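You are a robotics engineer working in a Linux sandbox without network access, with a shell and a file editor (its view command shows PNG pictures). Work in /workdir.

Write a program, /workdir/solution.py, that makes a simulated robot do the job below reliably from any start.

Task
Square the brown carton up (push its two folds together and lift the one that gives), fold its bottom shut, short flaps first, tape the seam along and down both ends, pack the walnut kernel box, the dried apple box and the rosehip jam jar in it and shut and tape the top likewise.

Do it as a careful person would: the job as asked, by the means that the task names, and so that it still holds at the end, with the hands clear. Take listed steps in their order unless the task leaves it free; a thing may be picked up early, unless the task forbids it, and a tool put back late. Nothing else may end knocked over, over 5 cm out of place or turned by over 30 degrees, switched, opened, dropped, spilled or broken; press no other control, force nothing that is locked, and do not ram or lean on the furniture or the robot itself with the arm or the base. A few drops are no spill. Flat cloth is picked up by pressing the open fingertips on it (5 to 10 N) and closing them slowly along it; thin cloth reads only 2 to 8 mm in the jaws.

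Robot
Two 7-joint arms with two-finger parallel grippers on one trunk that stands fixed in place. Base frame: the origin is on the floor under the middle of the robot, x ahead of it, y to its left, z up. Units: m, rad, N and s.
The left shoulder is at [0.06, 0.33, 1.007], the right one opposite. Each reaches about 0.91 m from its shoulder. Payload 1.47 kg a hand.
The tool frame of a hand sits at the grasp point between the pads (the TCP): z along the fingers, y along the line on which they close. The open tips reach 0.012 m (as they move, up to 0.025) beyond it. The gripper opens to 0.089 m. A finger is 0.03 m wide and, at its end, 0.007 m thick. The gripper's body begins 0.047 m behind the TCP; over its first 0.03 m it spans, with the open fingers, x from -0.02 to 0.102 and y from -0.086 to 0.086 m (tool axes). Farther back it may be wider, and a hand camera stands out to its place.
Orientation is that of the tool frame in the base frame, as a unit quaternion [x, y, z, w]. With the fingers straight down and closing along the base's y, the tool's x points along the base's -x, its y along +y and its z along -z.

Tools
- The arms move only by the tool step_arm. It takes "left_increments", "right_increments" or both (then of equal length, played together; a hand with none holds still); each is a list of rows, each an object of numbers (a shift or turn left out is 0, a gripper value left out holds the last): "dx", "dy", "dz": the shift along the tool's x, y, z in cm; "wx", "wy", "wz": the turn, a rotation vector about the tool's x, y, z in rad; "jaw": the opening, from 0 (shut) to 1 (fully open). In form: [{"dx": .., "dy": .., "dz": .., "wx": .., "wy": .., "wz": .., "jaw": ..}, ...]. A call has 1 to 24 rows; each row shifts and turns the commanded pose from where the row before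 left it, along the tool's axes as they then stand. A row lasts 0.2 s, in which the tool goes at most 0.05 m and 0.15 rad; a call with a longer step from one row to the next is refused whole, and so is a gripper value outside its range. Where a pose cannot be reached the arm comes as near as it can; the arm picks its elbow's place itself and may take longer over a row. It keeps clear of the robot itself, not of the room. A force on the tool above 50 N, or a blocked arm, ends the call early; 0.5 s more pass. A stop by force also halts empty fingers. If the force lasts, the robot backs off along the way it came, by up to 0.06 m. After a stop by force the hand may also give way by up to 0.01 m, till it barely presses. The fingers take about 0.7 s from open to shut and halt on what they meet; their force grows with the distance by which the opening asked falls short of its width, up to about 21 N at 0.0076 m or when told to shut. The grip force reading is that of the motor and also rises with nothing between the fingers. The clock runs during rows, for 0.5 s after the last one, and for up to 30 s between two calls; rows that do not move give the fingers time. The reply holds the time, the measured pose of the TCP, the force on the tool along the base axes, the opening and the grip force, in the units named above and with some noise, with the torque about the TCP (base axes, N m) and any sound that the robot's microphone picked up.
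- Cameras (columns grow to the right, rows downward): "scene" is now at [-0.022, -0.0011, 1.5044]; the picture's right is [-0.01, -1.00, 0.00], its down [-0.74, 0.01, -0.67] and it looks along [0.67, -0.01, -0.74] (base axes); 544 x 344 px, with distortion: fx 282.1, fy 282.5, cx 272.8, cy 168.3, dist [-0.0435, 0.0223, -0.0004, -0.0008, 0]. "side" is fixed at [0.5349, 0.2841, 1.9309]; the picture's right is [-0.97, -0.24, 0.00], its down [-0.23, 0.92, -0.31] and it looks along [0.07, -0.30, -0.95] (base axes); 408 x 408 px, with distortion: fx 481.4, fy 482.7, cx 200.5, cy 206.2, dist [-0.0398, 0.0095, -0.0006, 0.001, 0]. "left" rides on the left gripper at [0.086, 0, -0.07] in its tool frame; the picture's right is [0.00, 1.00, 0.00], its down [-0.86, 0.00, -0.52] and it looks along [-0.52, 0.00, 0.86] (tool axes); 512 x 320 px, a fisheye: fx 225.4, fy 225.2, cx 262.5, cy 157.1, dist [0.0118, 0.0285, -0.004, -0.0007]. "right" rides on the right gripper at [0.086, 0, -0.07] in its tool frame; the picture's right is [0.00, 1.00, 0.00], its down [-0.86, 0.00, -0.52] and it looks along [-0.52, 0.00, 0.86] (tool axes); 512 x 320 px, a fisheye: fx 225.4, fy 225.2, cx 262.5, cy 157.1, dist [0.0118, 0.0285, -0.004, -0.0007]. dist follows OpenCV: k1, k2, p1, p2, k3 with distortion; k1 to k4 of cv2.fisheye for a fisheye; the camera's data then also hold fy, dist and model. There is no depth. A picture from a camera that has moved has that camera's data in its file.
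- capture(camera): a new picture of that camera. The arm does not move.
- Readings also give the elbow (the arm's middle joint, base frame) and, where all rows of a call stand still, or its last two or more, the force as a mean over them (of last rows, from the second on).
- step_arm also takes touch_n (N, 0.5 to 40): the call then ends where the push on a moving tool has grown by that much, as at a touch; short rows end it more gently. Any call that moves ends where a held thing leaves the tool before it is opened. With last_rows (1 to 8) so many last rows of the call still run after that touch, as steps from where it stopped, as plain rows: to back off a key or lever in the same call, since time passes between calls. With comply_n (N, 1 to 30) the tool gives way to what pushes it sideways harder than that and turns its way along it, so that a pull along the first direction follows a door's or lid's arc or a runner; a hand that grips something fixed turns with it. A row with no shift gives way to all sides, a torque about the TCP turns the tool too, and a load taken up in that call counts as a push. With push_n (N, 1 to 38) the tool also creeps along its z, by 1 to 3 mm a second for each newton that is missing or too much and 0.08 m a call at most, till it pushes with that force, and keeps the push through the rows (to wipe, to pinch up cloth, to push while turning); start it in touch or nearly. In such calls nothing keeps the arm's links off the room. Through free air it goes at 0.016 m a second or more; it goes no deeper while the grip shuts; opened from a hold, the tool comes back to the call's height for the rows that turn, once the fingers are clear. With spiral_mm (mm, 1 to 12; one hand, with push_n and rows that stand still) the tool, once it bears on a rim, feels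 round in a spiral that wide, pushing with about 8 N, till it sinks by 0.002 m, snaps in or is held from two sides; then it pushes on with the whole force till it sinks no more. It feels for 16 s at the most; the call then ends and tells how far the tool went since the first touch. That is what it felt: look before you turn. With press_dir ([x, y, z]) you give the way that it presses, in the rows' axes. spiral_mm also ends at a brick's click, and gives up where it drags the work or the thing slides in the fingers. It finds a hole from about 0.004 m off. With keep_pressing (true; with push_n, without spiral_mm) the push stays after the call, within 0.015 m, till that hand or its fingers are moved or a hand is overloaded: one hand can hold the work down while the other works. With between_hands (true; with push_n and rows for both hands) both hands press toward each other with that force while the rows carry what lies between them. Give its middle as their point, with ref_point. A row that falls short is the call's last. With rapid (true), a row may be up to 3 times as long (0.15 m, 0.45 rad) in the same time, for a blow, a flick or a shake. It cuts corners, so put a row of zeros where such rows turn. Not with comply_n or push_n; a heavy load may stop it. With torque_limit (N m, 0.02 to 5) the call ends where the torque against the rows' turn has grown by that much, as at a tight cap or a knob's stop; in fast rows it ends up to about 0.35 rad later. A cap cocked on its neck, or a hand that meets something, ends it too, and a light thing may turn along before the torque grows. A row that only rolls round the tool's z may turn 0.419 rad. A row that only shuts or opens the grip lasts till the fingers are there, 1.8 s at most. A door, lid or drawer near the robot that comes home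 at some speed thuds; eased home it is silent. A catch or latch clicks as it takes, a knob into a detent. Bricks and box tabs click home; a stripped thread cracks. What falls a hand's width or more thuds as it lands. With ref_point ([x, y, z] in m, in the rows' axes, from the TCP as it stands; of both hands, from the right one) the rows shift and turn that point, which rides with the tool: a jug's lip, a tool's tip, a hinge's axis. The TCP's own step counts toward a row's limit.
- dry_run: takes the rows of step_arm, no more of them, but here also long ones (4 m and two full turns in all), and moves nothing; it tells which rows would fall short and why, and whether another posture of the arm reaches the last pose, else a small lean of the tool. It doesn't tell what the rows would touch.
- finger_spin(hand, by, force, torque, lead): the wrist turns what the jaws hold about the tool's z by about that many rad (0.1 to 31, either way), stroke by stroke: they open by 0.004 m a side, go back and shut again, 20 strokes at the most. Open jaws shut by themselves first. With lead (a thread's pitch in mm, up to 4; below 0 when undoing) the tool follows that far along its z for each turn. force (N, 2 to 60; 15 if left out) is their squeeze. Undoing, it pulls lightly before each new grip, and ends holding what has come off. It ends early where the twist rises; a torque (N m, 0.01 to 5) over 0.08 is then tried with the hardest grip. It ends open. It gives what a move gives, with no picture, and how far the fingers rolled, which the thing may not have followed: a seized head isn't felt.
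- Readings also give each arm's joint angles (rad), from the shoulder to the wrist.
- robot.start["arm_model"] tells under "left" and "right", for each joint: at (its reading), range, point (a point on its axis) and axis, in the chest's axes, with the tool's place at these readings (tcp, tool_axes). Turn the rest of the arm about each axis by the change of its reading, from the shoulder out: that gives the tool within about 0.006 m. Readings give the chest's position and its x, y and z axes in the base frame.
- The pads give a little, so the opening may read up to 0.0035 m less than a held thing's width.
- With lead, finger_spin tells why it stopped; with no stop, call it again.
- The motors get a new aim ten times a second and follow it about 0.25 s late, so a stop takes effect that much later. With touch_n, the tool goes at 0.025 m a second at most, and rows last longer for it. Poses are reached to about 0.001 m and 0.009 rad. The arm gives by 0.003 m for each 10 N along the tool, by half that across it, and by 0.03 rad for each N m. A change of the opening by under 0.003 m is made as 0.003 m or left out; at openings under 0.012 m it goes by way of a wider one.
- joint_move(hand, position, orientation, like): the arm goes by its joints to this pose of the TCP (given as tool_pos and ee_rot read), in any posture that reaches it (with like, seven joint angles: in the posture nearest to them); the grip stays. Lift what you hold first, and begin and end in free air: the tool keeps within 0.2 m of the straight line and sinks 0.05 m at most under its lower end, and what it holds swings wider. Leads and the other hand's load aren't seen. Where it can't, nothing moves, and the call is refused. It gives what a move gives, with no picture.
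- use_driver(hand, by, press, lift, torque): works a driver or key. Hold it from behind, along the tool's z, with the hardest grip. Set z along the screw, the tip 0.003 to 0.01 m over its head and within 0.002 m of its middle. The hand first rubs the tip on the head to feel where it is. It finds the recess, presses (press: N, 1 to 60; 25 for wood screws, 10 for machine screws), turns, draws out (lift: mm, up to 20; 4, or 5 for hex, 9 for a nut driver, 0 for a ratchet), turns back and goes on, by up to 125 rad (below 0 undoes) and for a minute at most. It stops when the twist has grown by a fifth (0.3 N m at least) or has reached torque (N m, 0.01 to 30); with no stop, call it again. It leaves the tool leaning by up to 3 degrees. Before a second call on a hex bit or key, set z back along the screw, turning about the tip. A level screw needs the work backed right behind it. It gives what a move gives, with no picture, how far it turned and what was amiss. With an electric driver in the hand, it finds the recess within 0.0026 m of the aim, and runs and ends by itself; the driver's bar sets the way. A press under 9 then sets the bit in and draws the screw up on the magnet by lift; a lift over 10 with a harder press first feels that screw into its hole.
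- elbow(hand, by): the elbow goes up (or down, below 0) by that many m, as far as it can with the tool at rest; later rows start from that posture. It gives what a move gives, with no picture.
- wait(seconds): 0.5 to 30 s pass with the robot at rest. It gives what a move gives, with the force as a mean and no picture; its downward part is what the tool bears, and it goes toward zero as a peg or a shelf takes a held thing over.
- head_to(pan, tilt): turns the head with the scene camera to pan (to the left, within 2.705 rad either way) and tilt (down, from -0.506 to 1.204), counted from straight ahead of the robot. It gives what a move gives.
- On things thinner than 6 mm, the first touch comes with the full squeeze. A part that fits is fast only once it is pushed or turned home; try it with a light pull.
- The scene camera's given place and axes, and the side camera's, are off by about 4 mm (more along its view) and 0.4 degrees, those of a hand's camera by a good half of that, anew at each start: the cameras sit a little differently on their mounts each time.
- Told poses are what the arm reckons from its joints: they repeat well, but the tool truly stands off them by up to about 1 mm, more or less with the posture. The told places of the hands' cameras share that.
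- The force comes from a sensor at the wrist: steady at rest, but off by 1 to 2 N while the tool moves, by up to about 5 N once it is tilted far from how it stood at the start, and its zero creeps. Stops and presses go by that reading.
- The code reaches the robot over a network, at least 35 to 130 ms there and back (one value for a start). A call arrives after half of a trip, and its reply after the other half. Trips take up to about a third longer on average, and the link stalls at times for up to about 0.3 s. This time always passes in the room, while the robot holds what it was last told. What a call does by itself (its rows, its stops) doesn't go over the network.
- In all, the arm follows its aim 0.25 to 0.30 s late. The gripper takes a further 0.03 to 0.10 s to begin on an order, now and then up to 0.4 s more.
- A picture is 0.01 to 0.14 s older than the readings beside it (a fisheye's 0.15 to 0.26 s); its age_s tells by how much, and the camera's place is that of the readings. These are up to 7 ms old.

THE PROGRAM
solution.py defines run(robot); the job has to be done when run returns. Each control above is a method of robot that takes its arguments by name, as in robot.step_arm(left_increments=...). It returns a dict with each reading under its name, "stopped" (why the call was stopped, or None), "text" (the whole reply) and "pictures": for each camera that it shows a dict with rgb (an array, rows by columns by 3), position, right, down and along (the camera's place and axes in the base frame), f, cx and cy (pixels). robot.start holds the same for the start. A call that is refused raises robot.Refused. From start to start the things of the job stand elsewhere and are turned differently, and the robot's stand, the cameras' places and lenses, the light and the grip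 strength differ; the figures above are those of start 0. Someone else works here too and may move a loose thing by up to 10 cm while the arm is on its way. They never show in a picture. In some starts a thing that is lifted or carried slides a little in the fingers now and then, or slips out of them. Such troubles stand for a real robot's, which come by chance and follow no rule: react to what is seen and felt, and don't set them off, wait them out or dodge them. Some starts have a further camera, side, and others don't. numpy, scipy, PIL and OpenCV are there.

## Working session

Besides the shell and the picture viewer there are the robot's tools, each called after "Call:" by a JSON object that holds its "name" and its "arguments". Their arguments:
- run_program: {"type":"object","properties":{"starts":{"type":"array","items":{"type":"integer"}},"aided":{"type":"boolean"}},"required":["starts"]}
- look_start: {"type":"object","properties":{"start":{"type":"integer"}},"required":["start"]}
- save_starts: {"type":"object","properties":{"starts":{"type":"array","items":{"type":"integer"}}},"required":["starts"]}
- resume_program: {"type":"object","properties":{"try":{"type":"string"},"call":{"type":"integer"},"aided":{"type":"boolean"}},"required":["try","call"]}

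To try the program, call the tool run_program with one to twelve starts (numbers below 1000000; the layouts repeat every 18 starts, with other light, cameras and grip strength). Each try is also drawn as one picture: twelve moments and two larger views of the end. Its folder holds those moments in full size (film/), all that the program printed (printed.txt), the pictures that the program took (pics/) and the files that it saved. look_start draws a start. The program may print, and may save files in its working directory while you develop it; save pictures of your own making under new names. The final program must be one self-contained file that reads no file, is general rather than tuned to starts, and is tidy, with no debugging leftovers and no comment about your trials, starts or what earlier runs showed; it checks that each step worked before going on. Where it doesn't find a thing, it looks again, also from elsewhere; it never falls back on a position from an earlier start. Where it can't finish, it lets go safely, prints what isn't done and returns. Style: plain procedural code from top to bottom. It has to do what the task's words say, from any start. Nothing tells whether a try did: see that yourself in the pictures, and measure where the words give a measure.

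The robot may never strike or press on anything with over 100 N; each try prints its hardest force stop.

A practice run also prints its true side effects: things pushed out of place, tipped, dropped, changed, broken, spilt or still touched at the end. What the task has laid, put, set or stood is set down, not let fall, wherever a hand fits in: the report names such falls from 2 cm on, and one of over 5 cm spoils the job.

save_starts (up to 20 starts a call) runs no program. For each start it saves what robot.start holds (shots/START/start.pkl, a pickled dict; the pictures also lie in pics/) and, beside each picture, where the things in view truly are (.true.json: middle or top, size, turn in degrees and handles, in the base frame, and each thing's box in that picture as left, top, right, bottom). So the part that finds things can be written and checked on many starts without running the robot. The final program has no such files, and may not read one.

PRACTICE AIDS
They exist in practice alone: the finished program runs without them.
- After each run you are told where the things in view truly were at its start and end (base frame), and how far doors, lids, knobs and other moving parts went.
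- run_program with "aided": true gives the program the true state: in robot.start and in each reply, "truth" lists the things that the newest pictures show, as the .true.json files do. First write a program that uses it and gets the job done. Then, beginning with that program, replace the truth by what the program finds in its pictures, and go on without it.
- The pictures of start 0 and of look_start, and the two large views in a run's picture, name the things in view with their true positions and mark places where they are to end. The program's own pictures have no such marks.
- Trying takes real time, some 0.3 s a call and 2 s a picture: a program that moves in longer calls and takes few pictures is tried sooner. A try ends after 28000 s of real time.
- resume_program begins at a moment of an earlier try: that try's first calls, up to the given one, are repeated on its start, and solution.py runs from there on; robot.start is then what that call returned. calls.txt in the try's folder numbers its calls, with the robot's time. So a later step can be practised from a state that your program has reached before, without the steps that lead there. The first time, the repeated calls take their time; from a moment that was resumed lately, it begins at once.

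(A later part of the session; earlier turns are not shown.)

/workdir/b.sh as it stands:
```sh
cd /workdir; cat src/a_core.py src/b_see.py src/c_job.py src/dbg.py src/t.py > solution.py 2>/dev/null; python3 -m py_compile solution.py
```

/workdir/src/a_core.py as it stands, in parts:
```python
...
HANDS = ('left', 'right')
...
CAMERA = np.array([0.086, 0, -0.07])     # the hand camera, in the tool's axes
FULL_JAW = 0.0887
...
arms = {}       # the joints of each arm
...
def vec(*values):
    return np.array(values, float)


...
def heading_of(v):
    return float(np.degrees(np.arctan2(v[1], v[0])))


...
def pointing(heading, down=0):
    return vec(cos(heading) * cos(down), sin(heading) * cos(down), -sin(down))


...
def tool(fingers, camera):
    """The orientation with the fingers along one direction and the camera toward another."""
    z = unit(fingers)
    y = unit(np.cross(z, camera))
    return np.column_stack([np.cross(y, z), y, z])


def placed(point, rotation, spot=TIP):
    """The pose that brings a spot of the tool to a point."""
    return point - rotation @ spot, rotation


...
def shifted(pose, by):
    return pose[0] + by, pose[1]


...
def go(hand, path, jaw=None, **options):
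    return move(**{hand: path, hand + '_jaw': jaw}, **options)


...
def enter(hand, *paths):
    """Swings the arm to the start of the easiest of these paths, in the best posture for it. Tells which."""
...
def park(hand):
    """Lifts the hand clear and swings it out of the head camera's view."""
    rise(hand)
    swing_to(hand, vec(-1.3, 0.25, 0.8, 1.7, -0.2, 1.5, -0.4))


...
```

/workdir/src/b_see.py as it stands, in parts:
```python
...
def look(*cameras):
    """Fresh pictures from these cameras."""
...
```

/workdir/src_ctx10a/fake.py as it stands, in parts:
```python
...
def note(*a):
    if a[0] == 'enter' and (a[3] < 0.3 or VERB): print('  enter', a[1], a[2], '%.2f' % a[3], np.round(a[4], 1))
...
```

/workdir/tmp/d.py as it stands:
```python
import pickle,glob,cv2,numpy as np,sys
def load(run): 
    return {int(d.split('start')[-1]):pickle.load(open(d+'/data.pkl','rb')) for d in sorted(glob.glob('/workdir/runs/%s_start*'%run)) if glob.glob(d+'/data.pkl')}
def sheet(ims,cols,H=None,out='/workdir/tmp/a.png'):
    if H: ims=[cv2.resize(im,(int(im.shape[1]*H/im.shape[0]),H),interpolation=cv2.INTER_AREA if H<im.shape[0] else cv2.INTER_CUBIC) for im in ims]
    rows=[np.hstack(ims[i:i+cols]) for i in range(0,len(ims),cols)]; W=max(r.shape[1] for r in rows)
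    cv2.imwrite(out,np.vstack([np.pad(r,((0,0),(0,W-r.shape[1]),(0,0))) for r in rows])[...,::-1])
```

```bash
cd /workdir && cp -r src src_ctx11a && ls runs | tail -30 && grep -n "heard\|bear\|cut \|corner" runs/079_start58/trace.txt | tail -75 | cut -c1-170
```

```text
070_start45
070_start46
070_start47
070_start48
070_start49
070_start50
071_start47
072_start47
072_start48
072_start49
072_start51
072_start52
072_start53
073_start51
074_start51
075_start48
075_start51
075_start54
075_start55
075_start56
075_start57
076_start55
077_start55
078_start54
079_start48
079_start51
079_start55
079_start58
079_start59
079_start60
187:164 t295 tape:1283/attempt:446/run_tape:1279/tape_seam:1238/bear:1202 | [0.622, -0.127, 0.93] F[-1.9, 1.5, 14.2] w0.0000 q[-0.4, 1.4, 1.3, 1.7, -0.7, 0.1, -0.8] | [0.
188:#164 bear [0.0850 0.0020 90 60 8] [0.400 0.100 7.2] 0.0219
189:#165 heard: rip
192:#166 corner [-0.300 0.700 -0.1000] 0.0219
193:#167 heard: rip
194:167 t304 tape:1283/attempt:446/run_tape:1279/tape_seam:1243/bear:1202 | [0.623, -0.128, 0.93] F[1.0, -2.7, 13.4] w0.0000 q[-0.4, 1.4, 1.3, 1.7, -0.7, 0.1, -0.8] | [0.
195:#167 bear [0.102 -0.0120 180 41 4.5] [-4.3 3.9 0.100] 0.0228
196:168 t306 tape:1283/attempt:446/run_tape:1279/tape_seam:1243/bear:1202 | [0.623, -0.128, 0.93] F[1.1, -2.7, 13.4] w0.0000 q[-0.4, 1.4, 1.3, 1.7, -0.7, 0.1, -0.8] | [0.
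197:#168 bear [0.102 -0.0120 180 41 4.5] [-3.2 2.9 0.0000] 0.0228
198:#169 heard: rip
199:169 t308 tape:1283/attempt:446/run_tape:1279/tape_seam:1243/bear:1202 | [0.624, -0.128, 0.93] F[1.4, -2.3, 13.4] w0.0000 q[-0.4, 1.4, 1.3, 1.7, -0.7, 0.1, -0.8] | [0.
200:#169 bear [0.102 -0.0350 180 41 4.5] [-2.8 2.2 0.0000] 0.0228
201:170 t309 tape:1283/attempt:446/run_tape:1279/tape_seam:1243/bear:1202 | [0.624, -0.128, 0.93] F[1.5, -2.2, 13.4] w0.0000 q[-0.4, 1.4, 1.3, 1.7, -0.7, 0.1, -0.8] | [0.
202:#170 bear [0.102 -0.0350 180 41 4.5] [-3.3 2.6 0.100] 0.0228
203:#171 heard: rip
204:171 t311 tape:1283/attempt:446/run_tape:1279/tape_seam:1243/bear:1202 | [0.624, -0.128, 0.93] F[1.4, -2.3, 13.4] w0.0000 q[-0.4, 1.4, 1.3, 1.7, -0.7, 0.1, -0.8] | [0.
205:#171 bear [0.102 -0.0620 180 41 4.5] [-2.4 2.7 -0.500] 0.0228
206:172 t313 tape:1283/attempt:446/run_tape:1279/tape_seam:1243/bear:1202 | [0.624, -0.128, 0.93] F[1.5, -2.4, 13.5] w0.0000 q[-0.4, 1.4, 1.3, 1.7, -0.7, 0.1, -0.8] | [0.
207:#172 bear [0.102 -0.0620 180 41 4.5] [-3.4 3.7 0.100] 0.0228
210:#174 cut 0.0140 48 [0.400 0.400 -0.200]
212:#175 cut 0.0300 62 [0.400 0.400 -0.200]
214:#176 cut 0.0600 74 [0.300 0.400 -0.1000]
215:#177 heard: snap
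217:#177 cut 0.0900 84 [0.200 0.100 -0.400]
477:420 t763 tape:1283/attempt:446/run_tape:1279/tape_seam:1219/bear:1202 | [0.54, -0.152, 0.86] F[-4.6, -0.6, 15.4] w0.0219 q[0.2, 1.3, 1.0, 1.9, 0.2, -1.2, -1.0] | [0.7
478:#420 bear [-0.102 -0.0620 0 114 4.5] [-0.200 0.0000 0.400] 0.0219
479:421 t764 tape:1283/attempt:446/run_tape:1279/tape_seam:1219/bear:1202 | [0.54, -0.152, 0.86] F[-4.7, -0.3, 15.4] w0.0219 q[0.2, 1.3, 1.0, 1.9, 0.2, -1.2, -1.0] | [0.7
480:#421 bear [-0.102 -0.0620 0 114 4.5] [0.100 0.100 0.400] 0.0219
481:422 t766 tape:1283/attempt:446/run_tape:1279/tape_seam:1219/bear:1202 | [0.54, -0.152, 0.86] F[-4.5, -0.4, 15.5] w0.0219 q[0.2, 1.3, 1.0, 1.9, 0.2, -1.2, -1.0] | [0.7
482:#422 bear [-0.102 -0.0620 0 114 4.5] [2.3 -1.3 0.500] 0.0219
483:#423 heard: rip
484:423 t767 tape:1283/attempt:446/run_tape:1279/tape_seam:1219/bear:1202 | [0.54, -0.152, 0.86] F[-4.4, -0.3, 15.4] w0.0219 q[0.2, 1.3, 1.0, 1.9, 0.2, -1.2, -1.0] | [0.7
485:#423 bear [-0.102 -0.0620 0 114 4.5] [3.6 -2.4 1.000] 0.0219
486:424 t769 tape:1283/attempt:446/run_tape:1279/tape_seam:1219/bear:1202 | [0.54, -0.152, 0.86] F[-4.5, -0.1, 15.5] w0.0219 q[0.2, 1.3, 1.0, 1.9, 0.2, -1.2, -1.0] | [0.7
487:#424 bear [-0.102 -0.0400 0 114 4.5] [3.2 -2.5 0.400] 0.0219
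488:#425 heard: snap, rip
489:425 t771 tape:1283/attempt:446/run_tape:1279/tape_seam:1219/bear:1202 | [0.54, -0.152, 0.86] F[-4.3, -0.2, 15.7] w0.0219 q[0.2, 1.3, 1.0, 1.9, 0.2, -1.2, -1.0] | [0.7
490:#425 bear [-0.102 -0.0150 0 114 4.5] [3.2 -1.9 0.300] 0.0219
491:426 t773 tape:1283/attempt:446/run_tape:1279/tape_seam:1219/bear:1202 | [0.54, -0.152, 0.86] F[-4.5, -0.1, 15.7] w0.0219 q[0.2, 1.3, 1.0, 1.9, 0.2, -1.2, -1.0] | [0.7
492:#426 bear [-0.102 -0.0150 0 114 4.5] [3.2 -2.4 0.500] 0.0219
496:#429 corner [0.300 0.100 0.400] 0.0219
497:#430 heard: rip
498:430 t787 tape:1283/attempt:446/run_tape:1279/tape_seam:1229/bear:1202 | [0.541, -0.152, 0.86] F[-3.5, -1.0, 14.8] w0.0219 q[0.2, 1.3, 1.0, 1.9, 0.2, -1.2, -1.0] | [0.
499:#430 bear [-0.0920 0.0020 90 80 9] [-0.200 -0.100 11.0] 0.0219
500:431 t788 tape:1283/attempt:446/run_tape:1279/tape_seam:1229/bear:1202 | [0.541, -0.152, 0.86] F[-3.4, -0.9, 15.2] w0.0219 q[0.2, 1.3, 1.0, 1.9, 0.2, -1.2, -1.0] | [0.
501:#431 bear [-0.0920 0.0020 90 80 9] [0.500 -0.100 9.4] 0.0219
502:#432 heard: rip
503:432 t790 tape:1283/attempt:446/run_tape:1279/tape_seam:1229/bear:1202 | [0.541, -0.152, 0.86] F[-3.5, -1.0, 14.9] w0.0219 q[0.2, 1.3, 1.0, 1.9, 0.2, -1.2, -1.0] | [0.
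504:#432 bear [-0.0450 0.0020 90 85 9] [1.000 -0.900 11.4] 0.0219
505:433 t792 tape:1283/attempt:446/run_tape:1279/tape_seam:1229/bear:1202 | [0.541, -0.152, 0.86] F[-3.5, -1.1, 15.0] w0.0219 q[0.2, 1.3, 1.0, 1.9, 0.2, -1.2, -1.0] | [0.
506:#433 bear [-0.0450 0.0020 90 85 9] [0.400 -0.300 8.7] 0.0219
507:#434 heard: rip
508:434 t793 tape:1283/attempt:446/run_tape:1279/tape_seam:1229/bear:1202 | [0.541, -0.152, 0.86] F[-3.6, -1.0, 15.3] w0.0219 q[0.2, 1.3, 1.0, 1.9, 0.2, -1.2, -1.0] | [0.
509:#434 bear [-0.0050 0.0020 90 90 9] [0.600 -0.500 8.7] 0.0219
515:#440 heard: rip
516:440 t806 tape:1283/attempt:446/run_tape:1279/tape_seam:1238/bear:1202 | [0.618, -0.13, 0.861] F[-2.6, 2.4, 14.9] w0.0000 q[-0.4, 1.5, 1.3, 1.7, -0.5, 0.0, -1.1] | [0.
517:#440 bear [0.0400 0.0020 90 80 8] [0.400 -0.400 7.6] 0.0219
518:#441 heard: rip, rip
519:441 t810 tape:1283/attempt:446/run_tape:1279/tape_seam:1238/bear:1202 | [0.618, -0.13, 0.861] F[-2.4, 2.2, 14.9] w0.0000 q[-0.4, 1.5, 1.3, 1.7, -0.5, 0.0, -1.1] | [0.
520:#441 bear [0.0850 0.0020 90 60 8] [0.100 -0.100 8.4] 0.0219
521:#442 heard: rip
524:#443 corner [-0.500 0.500 0.400] 0.0219
525:#444 heard: rip
526:444 t819 tape:1283/attempt:446/run_tape:1279/tape_seam:1243/bear:1202 | [0.62, -0.13, 0.861] F[0.2, -0.4, 14.3] w0.0000 q[-0.4, 1.5, 1.3, 1.7, -0.5, 0.0, -1.1] | [0.4
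527:#444 bear [0.102 -0.0120 180 41 4.5] [-5.1 4.2 1.100] 0.0225
528:445 t820 tape:1283/attempt:446/run_tape:1279/tape_seam:1243/bear:1202 | [0.62, -0.13, 0.861] F[0.5, -0.7, 14.2] w0.0000 q[-0.4, 1.5, 1.3, 1.7, -0.5, 0.0, -1.1] | [0.4
529:#445 bear [0.102 -0.0120 180 41 4.5] [-3.6 3.4 0.200] 0.0225
530:#446 heard: rip
531:446 t822 tape:1283/attempt:446/run_tape:1279/tape_seam:1243/bear:1202 | [0.62, -0.13, 0.861] F[0.7, -0.9, 14.4] w0.0000 q[-0.4, 1.5, 1.3, 1.7, -0.5, 0.0, -1.1] | [0.4
532:#446 bear [0.102 -0.0350 180 41 4.5] [-3.8 3.4 0.800] 0.0225
533:#447 heard: rip, snap, rip
534:447 t824 tape:1283/attempt:446/run_tape:1279/tape_seam:1243/bear:1202 | [0.62, -0.13, 0.861] F[0.5, -1.0, 14.4] w0.0000 q[-0.4, 1.5, 1.3, 1.7, -0.5, 0.0, -1.1] | [0.4
535:#447 bear [0.102 -0.0620 180 41 4.5] [-3.1 2.8 0.900] 0.0225
538:#449 cut 0.0140 48 [0.0000 0.300 0.600]
540:#451 heard: snap
```

```bash
cd /workdir && ls runs/079_start51 runs/079_start51/film | head -40; ls runs/079_start51/pics | tail -8; python3 - <<'E'
import pickle
D=pickle.load(open('/workdir/runs/079_start51/data.pkl','rb'))
print([ (d['n'],d['tag']) for d in D[-6:]])
for k,v in D[-1]['truth'].items(): print(k,v)
E
cat tmp/p.py
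```

```text
runs/079_start51:
calls.txt
data.pkl
film
film.png
pics
printed.txt
solution.py
trace.txt

runs/079_start51/film:
00_0s.png
01_31s.png
02_67s.png
03_95s.png
04_139s.png
05_198s.png
06_282s.png
07_394s.png
08_544s.png
09_643s.png
10_756s.png
11_856s.png
468_left.json
468_left.png
471_right.json
471_right.png
525_left.json
525_left.png
526_right.json
526_right.png
[(402, 'tape/run_tape/take_gun/gun_in_hand'), (409, 'tape/run_tape/seat_gun/gun_seat/gun_in_hand'), (416, 'tape/run_tape/seat_gun/gun_seat/gun_in_hand'), (418, 'tape/run_tape'), (421, 'tape/run_tape/tape_seam/gun_seat/gun_in_hand'), (473, 'tape/check_tape')]
brown carton {'name': 'brown carton', 'centre': [0.648, -0.142, 0.79], 'size': [0.2, 0.096, 0.004], 'yaw': -38.0, 'tilt': 90, 'foot_top_z': [0.742, 0.838]}
walnut kernel box {'name': 'walnut kernel box', 'centre': [0.663, -0.248, 0.767], 'size': [0.085, 0.052, 0.04], 'yaw': -126.0, 'tilt': 0, 'foot_top_z': [0.747, 0.787]}
brown carton inside {'name': 'brown carton inside', 'top': [0.604, -0.199, 0.748], 'size': [0.188, 0.128], 'yaw': -38.0}
dried apple box {'name': 'dried apple box', 'centre': [0.55, -0.162, 0.765], 'size': [0.095, 0.055, 0.036], 'yaw': -128.0, 'tilt': 0, 'foot_top_z': [0.747, 0.783]}
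rosehip jam jar {'name': 'rosehip jam jar', 'centre': [0.611, -0.214, 0.777], 'size': [0.052, 0.052, 0.064], 'yaw': 107.0, 'tilt': 5, 'foot_top_z': [0.743, 0.812]}
brown carton right top flap {'name': 'brown carton right top flap', 'centre': [0.658, -0.242, 0.834], 'handles': [[0.636, -0.226, 0.834]], 'moves': 'turns', 'axis': [-0.58, -0.81, 0.0], 'pivot': [0.687, -0.263, 0.834], 'now': 90.0, 'shut_open': [90.0, 0.0]}
brown carton right wall {'name': 'brown carton right wall', 'centre': [0.687, -0.263, 0.79], 'moves': 'turns', 'axis': [0.0, 0.0, -1.0], 'pivot': [0.726, -0.205, 0.79], 'now': 87.7, 'shut_open': [90.0, 0.0]}
brown carton back top flap {'name': 'brown carton back top flap', 'centre': [0.586, -0.231, 0.838], 'handles': [[0.603, -0.209, 0.838]], 'moves': 'turns', 'axis': [-0.79, 0.62, 0.0], 'pivot': [0.564, -0.259, 0.838], 'now': 90.2, 'shut_open': [90.0, 0.0]}
brown carton front top flap {'name': 'brown carton front top flap', 'centre': [0.626, -0.17, 0.838], 'handles': [[0.61, -0.192, 0.838]], 'moves': 'turns', 'axis': [0.79, -0.62, 0.0], 'pivot': [0.648, -0.142, 0.838], 'now': 90.3, 'shut_open': [90.0, 0.0]}
brown carton left wall {'name': 'brown carton left wall', 'centre': [0.526, -0.138, 0.79], 'moves': 'turns', 'axis': [0.0, 0.0, -1.0], 'pivot': [0.487, -0.196, 0.79], 'now': 87.7, 'shut_open': [90.0, 0.0]}
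brown carton left top flap {'name': 'brown carton left top flap', 'centre': [0.555, -0.159, 0.834], 'handles': [[0.577, -0.175, 0.834]], 'moves': 'turns', 'axis': [0.58, 0.81, 0.0], 'pivot': [0.526, -0.138, 0.834], 'now': 90.0, 'shut_open': [90.0, 0.0]}
brown carton back wall {'name': 'brown carton back wall', 'centre': [0.564, -0.259, 0.79], 'moves': 'turns', 'axis': [0.0, 0.0, -1.0], 'pivot': [0.644, -0.319, 0.79], 'now': 92.3, 'shut_open': [90.0, 0.0]}
brown carton left bottom flap {'name': 'brown carton left bottom flap', 'centre': [0.555, -0.159, 0.745], 'handles': [[0.564, -0.193, 0.745]], 'moves': 'turns', 'axis': [-0.58, -0.81, 0.0], 'pivot': [0.526, -0.138, 0.746], 'now': 89.7, 'shut_open': [90.0, 0.0]}
brown carton back bottom flap {'name': 'brown carton back bottom flap', 'centre': [0.586, -0.231, 0.742], 'handles': [[0.628, -0.229, 0.742]], 'moves': 'turns', 'axis': [0.79, -0.62, 0.0], 'pivot': [0.564, -0.259, 0.742], 'now': 90.0, 'shut_open': [90.0, 0.0]}
brown carton front bottom flap {'name': 'brown carton front bottom flap', 'centre': [0.626, -0.17, 0.742], 'handles': [[0.584, -0.172, 0.742]], 'moves': 'turns', 'axis': [-0.79, 0.62, 0.0], 'pivot': [0.648, -0.142, 0.742], 'now': 90.0, 'shut_open': [90.0, 0.0]}
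blue tape gun {'name': 'blue tape gun', 'centre': [0.705, -0.519, 0.769], 'size': [0.307, 0.125, 0.058], 'yaw': 17.0, 'tilt': 0, 'foot_top_z': [0.74, 0.798], 'handles': [[0.621, -0.563, 0.769]]}
import sys; sys.path.insert(0,'/workdir/tmp')
from d import *
# usage: p.py RUN START fromN toN H cols [tag]
D=load(sys.argv[1])[int(sys.argv[2])]; a,b,H,cols=map(int,sys.argv[3:7]); tag=sys.argv[7] if len(sys.argv)>7 else ''
ims=[]
for x in D:
    if a<=x['n']<=b and tag in x['tag']:
        for c,p in x['pics'].items():
            im=p['rgb'].copy(); cv2.putText(im,'%d %s %s'%(x['n'],c,x['tag'][-34:]),(3,16),0,0.55,(255,255,0),1); ims.append(im)
sheet(ims,cols,H)
```

```bash
cd /workdir && python3 tmp/p.py 079 51 473 473 480 2
```

```text
(no output)
```

View /workdir/tmp/a.png

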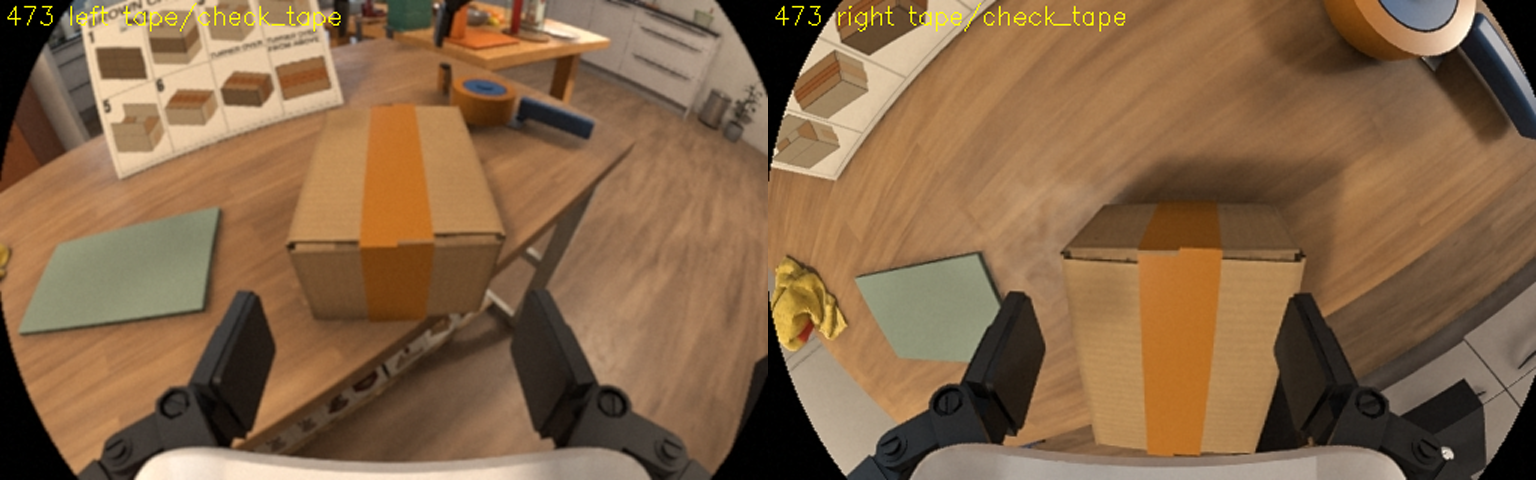

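```bash
cd /workdir && python3 - <<'E'
import pickle,cv2,numpy as np
D=pickle.load(open('/workdir/runs/079_start51/data.pkl','rb'))
print([(d['n'],d['tag'][-28:],list(d['pics'])) for d in D[:14]])
ims=[]
for d in D:
    if 'left' in d['pics'] and d['tag'].endswith('run_tape') or d['tag'].endswith('shut_flaps'):
        ims.append((d['n'],d['pics']['left']['rgb']))
out=[cv2.resize(im[:200,:300],None,fx=2.5,fy=2.5,interpolation=cv2.INTER_CUBIC) for n,im in ims[:4]]
print([n for n,_ in ims])
cv2.imwrite('tmp/a.png',np.vstack([np.hstack(out[:2]),np.hstack(out[2:4])])[...,::-1])
E
```

```text
[(15, 'survey', ['scene']), (19, 'square_up/find', ['right']), (27, 'square_up/push_folds/confirm', ['left', 'right']), (61, 'square_up', ['left']), (66, 'stand_carton/confirm', ['left']), (77, 'stand_carton', ['left']), (86, 'shut_flaps/confirm', ['left', 'right']), (93, 'shut_flaps', ['left', 'right']), (114, 'shut_flaps', ['left', 'right']), (118, 'tape/run_tape/take_gun/find', ['right']), (122, 'pe/run_tape/take_gun/confirm', ['right']), (126, 'un_tape/take_gun/gun_in_hand', ['right']), (133, 'eat_gun/gun_seat/gun_in_hand', ['right']), (140, 'eat_gun/gun_seat/gun_in_hand', ['right'])]
[93, 114, 142, 369, 391, 418]
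```

View /workdir/tmp/a.png

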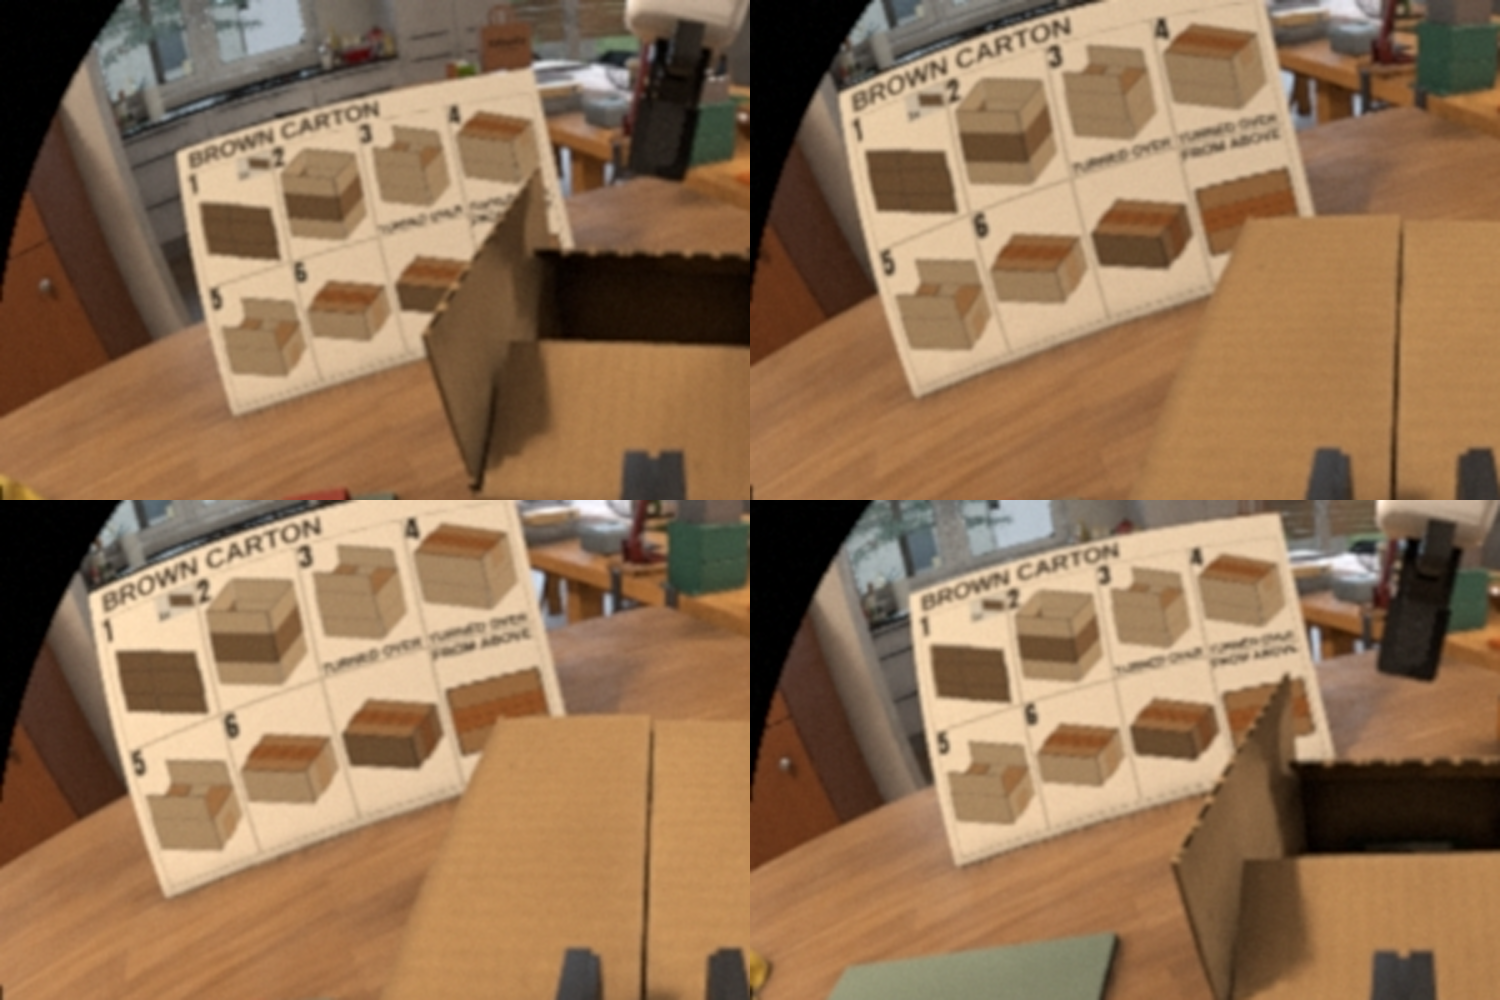

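```bash
cd /workdir && ls; ls tmp | head -100 | tr '\n' ' '; python3 - <<'E'
import json,glob
for f in sorted(glob.glob('/workdir/shots/0/pics/*scene.true.json')+glob.glob('/workdir/shots/0/*scene.true.json')):
    for t in json.load(open(f)) if isinstance(json.load(open(f)),list) else json.load(open(f)).values():
        if isinstance(t,dict): print({k:t[k] for k in t if k in('name','centre','size','yaw','tilt')})
E
```

```text
__pycache__
b.sh
kin.py
lib0.py
lib1.py
lib2.py
pics
runs
shots
solution.py
src
src_ctx10a
src_ctx11a
src_ctx7a
src_ctx8a
src_ctx9a
start0
tmp
tr.sh
a.png b.png c1.py c2.py col.py d.py e.py e1.py ed.py f1.py f2.py f3.py f4.py f5.py f6.py f7.py f8.py f9.py fit.py g.py g1.py g2.py g3.py h.py h2.py hand.pkl lay.py m.py mont.py o.py o0.txt o1 o1.txt p.py p1.py p2.py s1.py scenes0.png scenes1.png side0.png truth.py v.py v1.py v10.py v2.py v3.py v4.py v5.py v6.py v7.py v8.py v9.py vis.py 
```

```bash
cd /workdir; ls shots/0 shots/0/pics | head -20; python3 - <<'E'
import pickle,numpy as np
D=pickle.load(open('/workdir/runs/079_start51/data.pkl','rb'))
for k,v in D[0]['truth'].items(): print(k, v.get('centre'), v.get('size'), v.get('yaw'), v.get('tilt')) if 'carton ' not in k else None
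E
```

```text
shots/0:
pics
start.pkl

shots/0/pics:
000_left.json
000_left.png
000_left.true.json
000_right.json
000_right.png
000_right.true.json
000_scene.json
000_scene.png
000_scene.true.json
000_side.json
000_side.png
000_side.true.json
brown carton [0.625, -0.196, 0.742] [0.2, 0.096, 0.004] -79.0 0
walnut kernel box [0.769, 0.103, 0.769] [0.085, 0.052, 0.04] -26.0 0
dried apple box [0.728, 0.017, 0.767] [0.095, 0.055, 0.036] -20.0 0
rosehip jam jar [0.808, 0.186, 0.781] [0.052, 0.052, 0.064] -15.0 0
blue tape gun [0.696, -0.521, 0.769] [0.307, 0.125, 0.058] 20.0 0
```

```bash
cd /workdir && python3 - <<'E'
import pickle,numpy as np,cv2
D=pickle.load(open('/workdir/runs/079_start51/data.pkl','rb'))
p=[d for d in D if d['n']==473][0]['pics']['left']
def ray(p,u,v):
    K=np.array([[p['f'],0,p['cx']],[0,p['fy'],p['cy']],[0,0,1]])
    x,y=cv2.fisheye.undistortPoints(np.array([[[u,v]]],float),K,np.array(p['dist'][:4],float))[0,0]
    return np.array(p['right'])*x+np.array(p['down'])*y+np.array(p['along'])
for u,v in ((120/1.5,178/1.5),(343/1.5,106/1.5)):
    r=ray(p,u,v); o=np.array(p['position']); print(o+r*(0.745-o[2])/r[2])
E
```

```text
[0.99396146 0.07754273 0.745     ]
[ 0.91038095 -0.32615361  0.745     ]
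```

```bash
cd /workdir && cp src/t.py src/t_full.py && cat > src/t.py <<'E'
@guarded
def run(robot):
    for hand in HANDS: park(hand)
    a, b = vec(0.994, 0.078, 0.75), vec(0.91, -0.326, 0.75)
    for part in (0.2, 0.5, 0.8):
        point = a + (b - a) * part
        pose = placed(point - 0.17 * pointing(-12, 48), tool(pointing(-12, 17), Z), CAMERA)
        if part == 0.2: enter('right', [shifted(pose, 0.1 * Z), pose])
        go('right', pose, jaw=FULL_JAW, rest=3)
        look('right')
E
sh b.sh
```

```text
(no output)
```

Call:
{"name": "run_program", "arguments": {"starts": [51], "aided": true}}

```text
start 51: the program ran to its end; ended at 18 s after 13 calls; force stops 0; side effects: none; picture: runs/080_start51/film.png
truly, at the start (base frame, m): brown carton middle [0.625, -0.196, 0.742], turned -79.0 degrees; walnut kernel box middle [0.769, 0.103, 0.769], turned -26.0 degrees; brown carton inside top [0.584, -0.204, 0.813], turned -79.0 degrees; dried apple box middle [0.728, 0.017, 0.767], turned -20.0 degrees; rosehip jam jar middle [0.808, 0.186, 0.781], turned -15.0 degrees; brown carton back bottom flap middle [0.57, -0.35, 0.751], turned to 0.0 degrees (shut 90.0, open 0.0); brown carton front bottom flap middle [0.543, -0.212, 0.742], turned to 0.0 degrees (shut 90.0, open 0.0); brown carton back wall middle [0.652, -0.334, 0.751], turned to 178.0 degrees (shut 90.0, open 0.0); brown carton left bottom flap middle [0.541, -0.182, 0.748], turned to 0.0 degrees (shut 90.0, open 0.0); brown carton left wall middle [0.619, -0.167, 0.748], turned to 2.0 degrees (shut 90.0, open 0.0); brown carton back top flap middle [0.734, -0.317, 0.751], turned to 0.0 degrees (shut 90.0, open 0.0); brown carton front top flap middle [0.707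, -0.18, 0.742], turned to 0.0 degrees (shut 90.0, open 0.0); brown carton left top flap middle [0.698, -0.151, 0.748], turned to 0.0 degrees (shut 90.0, open 0.0); blue tape gun middle [0.696, -0.521, 0.769], turned 20.0 degrees
truly, at the end (base frame, m): brown carton middle [0.625, -0.196, 0.742], turned -79.0 degrees; walnut kernel box middle [0.769, 0.103, 0.769], turned -26.0 degrees; brown carton inside top [0.584, -0.204, 0.813], turned -79.0 degrees; dried apple box middle [0.728, 0.017, 0.767], turned -20.0 degrees; rosehip jam jar middle [0.808, 0.186, 0.781], turned -15.0 degrees; brown carton right bottom flap middle [0.579, -0.378, 0.744], turned to -0.0 degrees (shut 90.0, open 0.0); blue tape gun middle [0.696, -0.521, 0.769], turned 20.0 degrees; brown carton back bottom flap middle [0.57, -0.35, 0.751], turned to 0.0 degrees (shut 90.0, open 0.0); brown carton right wall middle [0.658, -0.363, 0.744], turned to 2.0 degrees (shut 90.0, open 0.0); brown carton back wall middle [0.652, -0.334, 0.751], turned to 178.0 degrees (shut 90.0, open 0.0)
truly, parts that move: brown carton back bottom flap turns from 90 (shut) to 0 (open) degrees: 0 at the start, 0 to 0 on the way, 0 at the end; brown carton front bottom flap turns from 90 (shut) to 0 (open) degrees: 0 at the start, 0 to 0 on the way, 0 at the end; brown carton back wall turns from 90 (shut) to 0 (open) degrees: 178 at the start, 178 to 178 on the way, 178 at the end; brown carton left bottom flap turns from 90 (shut) to 0 (open) degrees: 0 at the start, 0 to 0 on the way, 0 at the end; brown carton left wall turns from 90 (shut) to 0 (open) degrees: 2 at the start, 2 to 2 on the way, 2 at the end; brown carton back top flap turns from 90 (shut) to 0 (open) degrees: 0 at the start, 0 to 0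 on the way, 0 at the end; brown carton front top flap turns from 90 (shut) to 0 (open) degrees: 0 at the start, 0 to 0 on the way, 0 at the end; brown carton left top flap turns from 90 (shut) to 0 (open) degrees: 0 at the start, 0 to 0 on the way, 0 at the end
#13 enter right 0 -1 None
#13 GIVEUP the right hand cannot reach its work
```

```bash
cd /workdir && cat > src/t.py <<'E'
@guarded
def run(robot):
    for hand in HANDS: park(hand)
    a, b = vec(0.994, 0.078, 0.75), vec(0.91, -0.326, 0.75)
    for part, hand in ((0.2, 'left'), (0.5, 'right'), (0.8, 'right')):
        point = a + (b - a) * part
        h = heading_of(point - arms[hand]['points'][1])
        ways = [[shifted(pose, 0.1 * Z - 0.03 * X), pose] for pose in [placed(point - 0.19 * pointing(h, 45), tool(pointing(h, d), Z), CAMERA) for d in (5, 12, 20)]]
        try:
            way = ways[enter(hand, *ways)]
            go(hand, way[1], jaw=FULL_JAW, rest=3)
            look(hand)
            go(hand, way[0]); park(hand)
        except GiveUp as e: note(e)
E
sh b.sh; cat src/fake.py | head -60
```

```text
import re, pickle, sys, json, traceback
src = open('/workdir/src/a_core.py').read()
job = open('/workdir/src/c_job.py').read()
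job = re.sub(r'raise GiveUp\(.*\)', 'pass', job).replace('for _ in range(6):', 'for _ in ():')
exec(compile(src, 'core', 'exec')); exec(open('/workdir/src/b_see.py').read()); exec(compile(job, 'job', 'exec'))
np.set_printoptions(precision=3, suppress=True, linewidth=200)
def note(*a):
    if a[0] == 'enter' and (a[3] < 0.3 or VERB): print('  enter', a[1], a[2], '%.2f' % a[3], np.round(a[4], 1))
VERB = False; link["verbose"] = True
def hand_sph(w, gun=False):
    t = tip_reach(w); s = []
    for g in (1, -1):
        for x in (0.008, -0.008):
            for z in (t - 0.006, t - 0.022, t - 0.038): s.append((x, g * (w / 2 + 0.002), z, 0.007))
        s += [(0, g * (0.024 + 0.42 * w), -0.035, 0.015), (0, g * (0.037 + 0.4 * w), -0.06, 0.014), (0, g * 0.022, -0.075, 0.03), (0, g * 0.018, -0.115, 0.035)]
    s += [(0, 0, z, 0.043) for z in (-0.15, -0.19, -0.24, -0.29)] + [(-0.04, 0, -0.098, 0.02), (0.092, 0, -0.078, 0.02), (0.06, 0, -0.1, 0.012)]
    n0 = len(s)
    if gun: s += [(-x, 0, 0, 0.018) for x in (0, 0.03, 0.06, 0.085)] + [(0.092 + 0.028 * np.cos(a), -0.026 + 0.028 * np.sin(a), 0.003, 0.03) for a in np.arange(6) * 1.047] + [(x, 0.025, z, 0.014) for x in (0.15, 0.175) for z in (-0.014, 0.02)]
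    s = np.array(s); s[n0:, :3] = s[n0:, :3] @ turn(Y, GUN_TILT)
    return s
def arm_sph(h, q, w, gun):
    (p, R), P, A = forward(h, q); s = hand_sph(w, gun); o = [np.c_[p + s[:, :3] @ R.T, s[:, 3]]]
    knee = P[5] + A[4] * ((P[3] - P[5]) @ A[4]) * 0.65
    for a, b, r in ((P[6], P[5], 0.05), (P[5], knee, 0.048), (knee, P[3], 0.055), (P[3], P[2] * 0.7 + P[1] * 0.3, 0.06), (P[2] * 0.7 + P[1] * 0.3, P[1], 0.062)):
        o.append([[*(a + (b - a) * k), r] for k in np.linspace(0, 1, 5)])
    return np.vstack(o), P[3]
def gap(a, b): return (np.linalg.norm(a[:, None, :3] - b[None, :, :3], axis=2) - a[:, None, 3] - b[None, :, 3]).min()
def swivel(h, q):
    _, P, A = forward(h, q); S = P[1]; a = unit(P[5] - S); e = P[3] - S; e = e - a * (e @ a); up = unit(Z - a * a[2]); out = np.cross(up, a) * (1 if h == 'left' else -1)
    return np.degrees(np.arctan2(e @ out, e @ up))
def posture(h, pose, phi, seed):
    q, m = solve(h, pose, np.array(seed, float), 80)
    for _ in range(80):
        (p, R), P, A = forward(h, q); J = np.vstack([np.cross(A, p - P).T, A.T]); n = np.linalg.svd(J)[2][-1]
        d = (swivel(h, q + 0.01 * n) - swivel(h, q)) / 0.01; e = phi - swivel(h, q)
        if abs(e) < 1: break
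        q, m = solve(h, pose, q + n * np.clip(e / d, -0.1, 0.1))
    return q
class Fake:
    class Refused(Exception): pass
    def __init__(s, n=0):
        s.start = pickle.load(open('/workdir/shots/%d/start.pkl' % n, 'rb')); read_arms(s.start)
        s.q = {h: np.array(s.start[h + '_joint angles']) for h in HANDS}; s.w = dict(left=FULL_JAW, right=FULL_JAW)
        s.cmd = {h: forward(h, s.q[h])[0] for h in HANDS}; s.gun = False; s.carton = np.zeros((0, 4)); s.phi = {}; s.log = []; s.things = np.zeros((0, 4))
        link.update(robot=s, reply=s.reply()); aim.update({h: pose_of(h) for h in HANDS})
    def reply(s):
        r = dict(stopped=None, text='snap')
        for h in HANDS:
            p, R = forward(h, s.q[h])[0]
            r.update({h + '_tool_pos': p, h + '_ee_rot': Rotation.from_matrix(R).as_quat(), h + '_wrist_force': np.zeros(3), h + '_wrist_torque': np.zeros(3), h + '_width': s.w[h], h + '_joint angles': s.q[h].copy()})
        return r
    def rate(s, hs, miss, free=False):
        fr = [f for f in traceback.extract_stack() if f.filename == 'job']
        who = '%s:%d' % (fr[0].name[:12], fr[-1].lineno) if fr else '-'
        S = {h: arm_sph(h, s.q[h], s.w[h], s.gun and h == 'right') for h in HANDS}; g = gap(S['left'][0], S['right'][0])
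        for h in hs:
            lo, hi = arms[h]['limits'].T; m = np.minimum(s.q[h] - lo, hi - s.q[h]); a = S[h][0][-25:]
            over = a[a[:, 0] + a[:, 3] > 0.51]; body = a[:-10]
            s.log.append(dict(who=who, h=h, q=s.q[h].copy(), lim=m.min(), j=m.argmin() + 1, miss=miss[h], gap=g, el=S[h][1], low=(over[:, 2] - over[:, 3]).min() - TABLE if len(over) else 1,
                              trunk=(np.hypot(np.maximum(0, a[:, 0] - 0.0), np.maximum(0, np.abs(a[:, 1]) - 0.1)) - a[:, 3])[:-5].min(), things=gap(S[h][0], s.things) if len(s.things) else 1, swing=min(gap(S[h][0], s.carton) if len(s.carton) else 1, (S[h][0][:, 2] - S[h][0][:, 3]).min() - TABLE - 0.03, 0.88 - (S[h][0][:, 0] + S[h][0][:, 3]).max()) if free else 1))
```

Call:
{"name": "run_program", "arguments": {"starts": [51], "aided": true}}

```text
start 51: the program ran to its end; ended at 61 s after 41 calls; force stops 0; side effects: none; picture: runs/081_start51/film.png
truly, at the start (base frame, m): brown carton middle [0.625, -0.196, 0.742], turned -79.0 degrees; walnut kernel box middle [0.769, 0.103, 0.769], turned -26.0 degrees; brown carton inside top [0.584, -0.204, 0.813], turned -79.0 degrees; dried apple box middle [0.728, 0.017, 0.767], turned -20.0 degrees; rosehip jam jar middle [0.808, 0.186, 0.781], turned -15.0 degrees; brown carton back bottom flap middle [0.57, -0.35, 0.751], turned to 0.0 degrees (shut 90.0, open 0.0); brown carton front bottom flap middle [0.543, -0.212, 0.742], turned to 0.0 degrees (shut 90.0, open 0.0); brown carton back wall middle [0.652, -0.334, 0.751], turned to 178.0 degrees (shut 90.0, open 0.0); brown carton left bottom flap middle [0.541, -0.182, 0.748], turned to 0.0 degrees (shut 90.0, open 0.0); brown carton left wall middle [0.619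, -0.167, 0.748], turned to 2.0 degrees (shut 90.0, open 0.0); brown carton back top flap middle [0.734, -0.317, 0.751], turned to 0.0 degrees (shut 90.0, open 0.0); brown carton front top flap middle [0.707, -0.18, 0.742], turned to 0.0 degrees (shut 90.0, open 0.0); brown carton left top flap middle [0.698, -0.151, 0.748], turned to 0.0 degrees (shut 90.0, open 0.0); blue tape gun middle [0.696, -0.521, 0.769], turned 20.0 degrees
truly, at the end (base frame, m): brown carton middle [0.625, -0.196, 0.742], turned -79.0 degrees; walnut kernel box middle [0.769, 0.103, 0.769], turned -26.0 degrees; brown carton inside top [0.584, -0.204, 0.813], turned -79.0 degrees; dried apple box middle [0.728, 0.017, 0.767], turned -20.0 degrees; rosehip jam jar middle [0.808, 0.186, 0.781], turned -15.0 degrees; brown carton right bottom flap middle [0.579, -0.378, 0.744], turned to -0.0 degrees (shut 90.0, open 0.0); blue tape gun middle [0.696, -0.521, 0.769], turned 20.0 degrees; brown carton back bottom flap middle [0.57, -0.35, 0.751], turned to 0.0 degrees (shut 90.0, open 0.0); brown carton right wall middle [0.658, -0.363, 0.744], turned to 2.0 degrees (shut 90.0, open 0.0); brown carton back wall middle [0.652, -0.334, 0.751], turned to 178.0 degrees (shut 90.0, open 0.0)
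truly, parts that move: brown carton back bottom flap turns from 90 (shut) to 0 (open) degrees: 0 at the start, 0 to 0 on the way, 0 at the end; brown carton front bottom flap turns from 90 (shut) to 0 (open) degrees: 0 at the start, 0 to 0 on the way, 0 at the end; brown carton back wall turns from 90 (shut) to 0 (open) degrees: 178 at the start, 178 to 178 on the way, 178 at the end; brown carton left bottom flap turns from 90 (shut) to 0 (open) degrees: 0 at the start, 0 to 0 on the way, 0 at the end; brown carton left wall turns from 90 (shut) to 0 (open) degrees: 2 at the start, 2 to 2 on the way, 2 at the end; brown carton back top flap turns from 90 (shut) to 0 (open) degrees: 0 at the start, 0 to 0 on the way, 0 at the end; brown carton front top flap turns from 90 (shut) to 0 (open) degrees: 0 at the start, 0 to 0 on the way, 0 at the end; brown carton left top flap turns from 90 (shut) to 0 (open) degrees: 0 at the start, 0 to 0 on the way, 0 at the end
#13 enter left 0 -1 [0.377 1.8 0.175 0.196 0.0300 -0.308 -0.200]
#13 the left hand cannot reach its work
#41 DONE
```

```bash
cd /workdir && python3 - <<'E'
import pickle,cv2,numpy as np
D=pickle.load(open('/workdir/runs/081_start51/data.pkl','rb'))
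ims=[cv2.resize(list(d['pics'].values())[0]['rgb'][:200],None,fx=2.2,fy=2.2,interpolation=cv2.INTER_CUBIC) for d in D]
cv2.imwrite('tmp/a.png',np.vstack(ims)[...,::-1])
E
```

```text
(no output)
```

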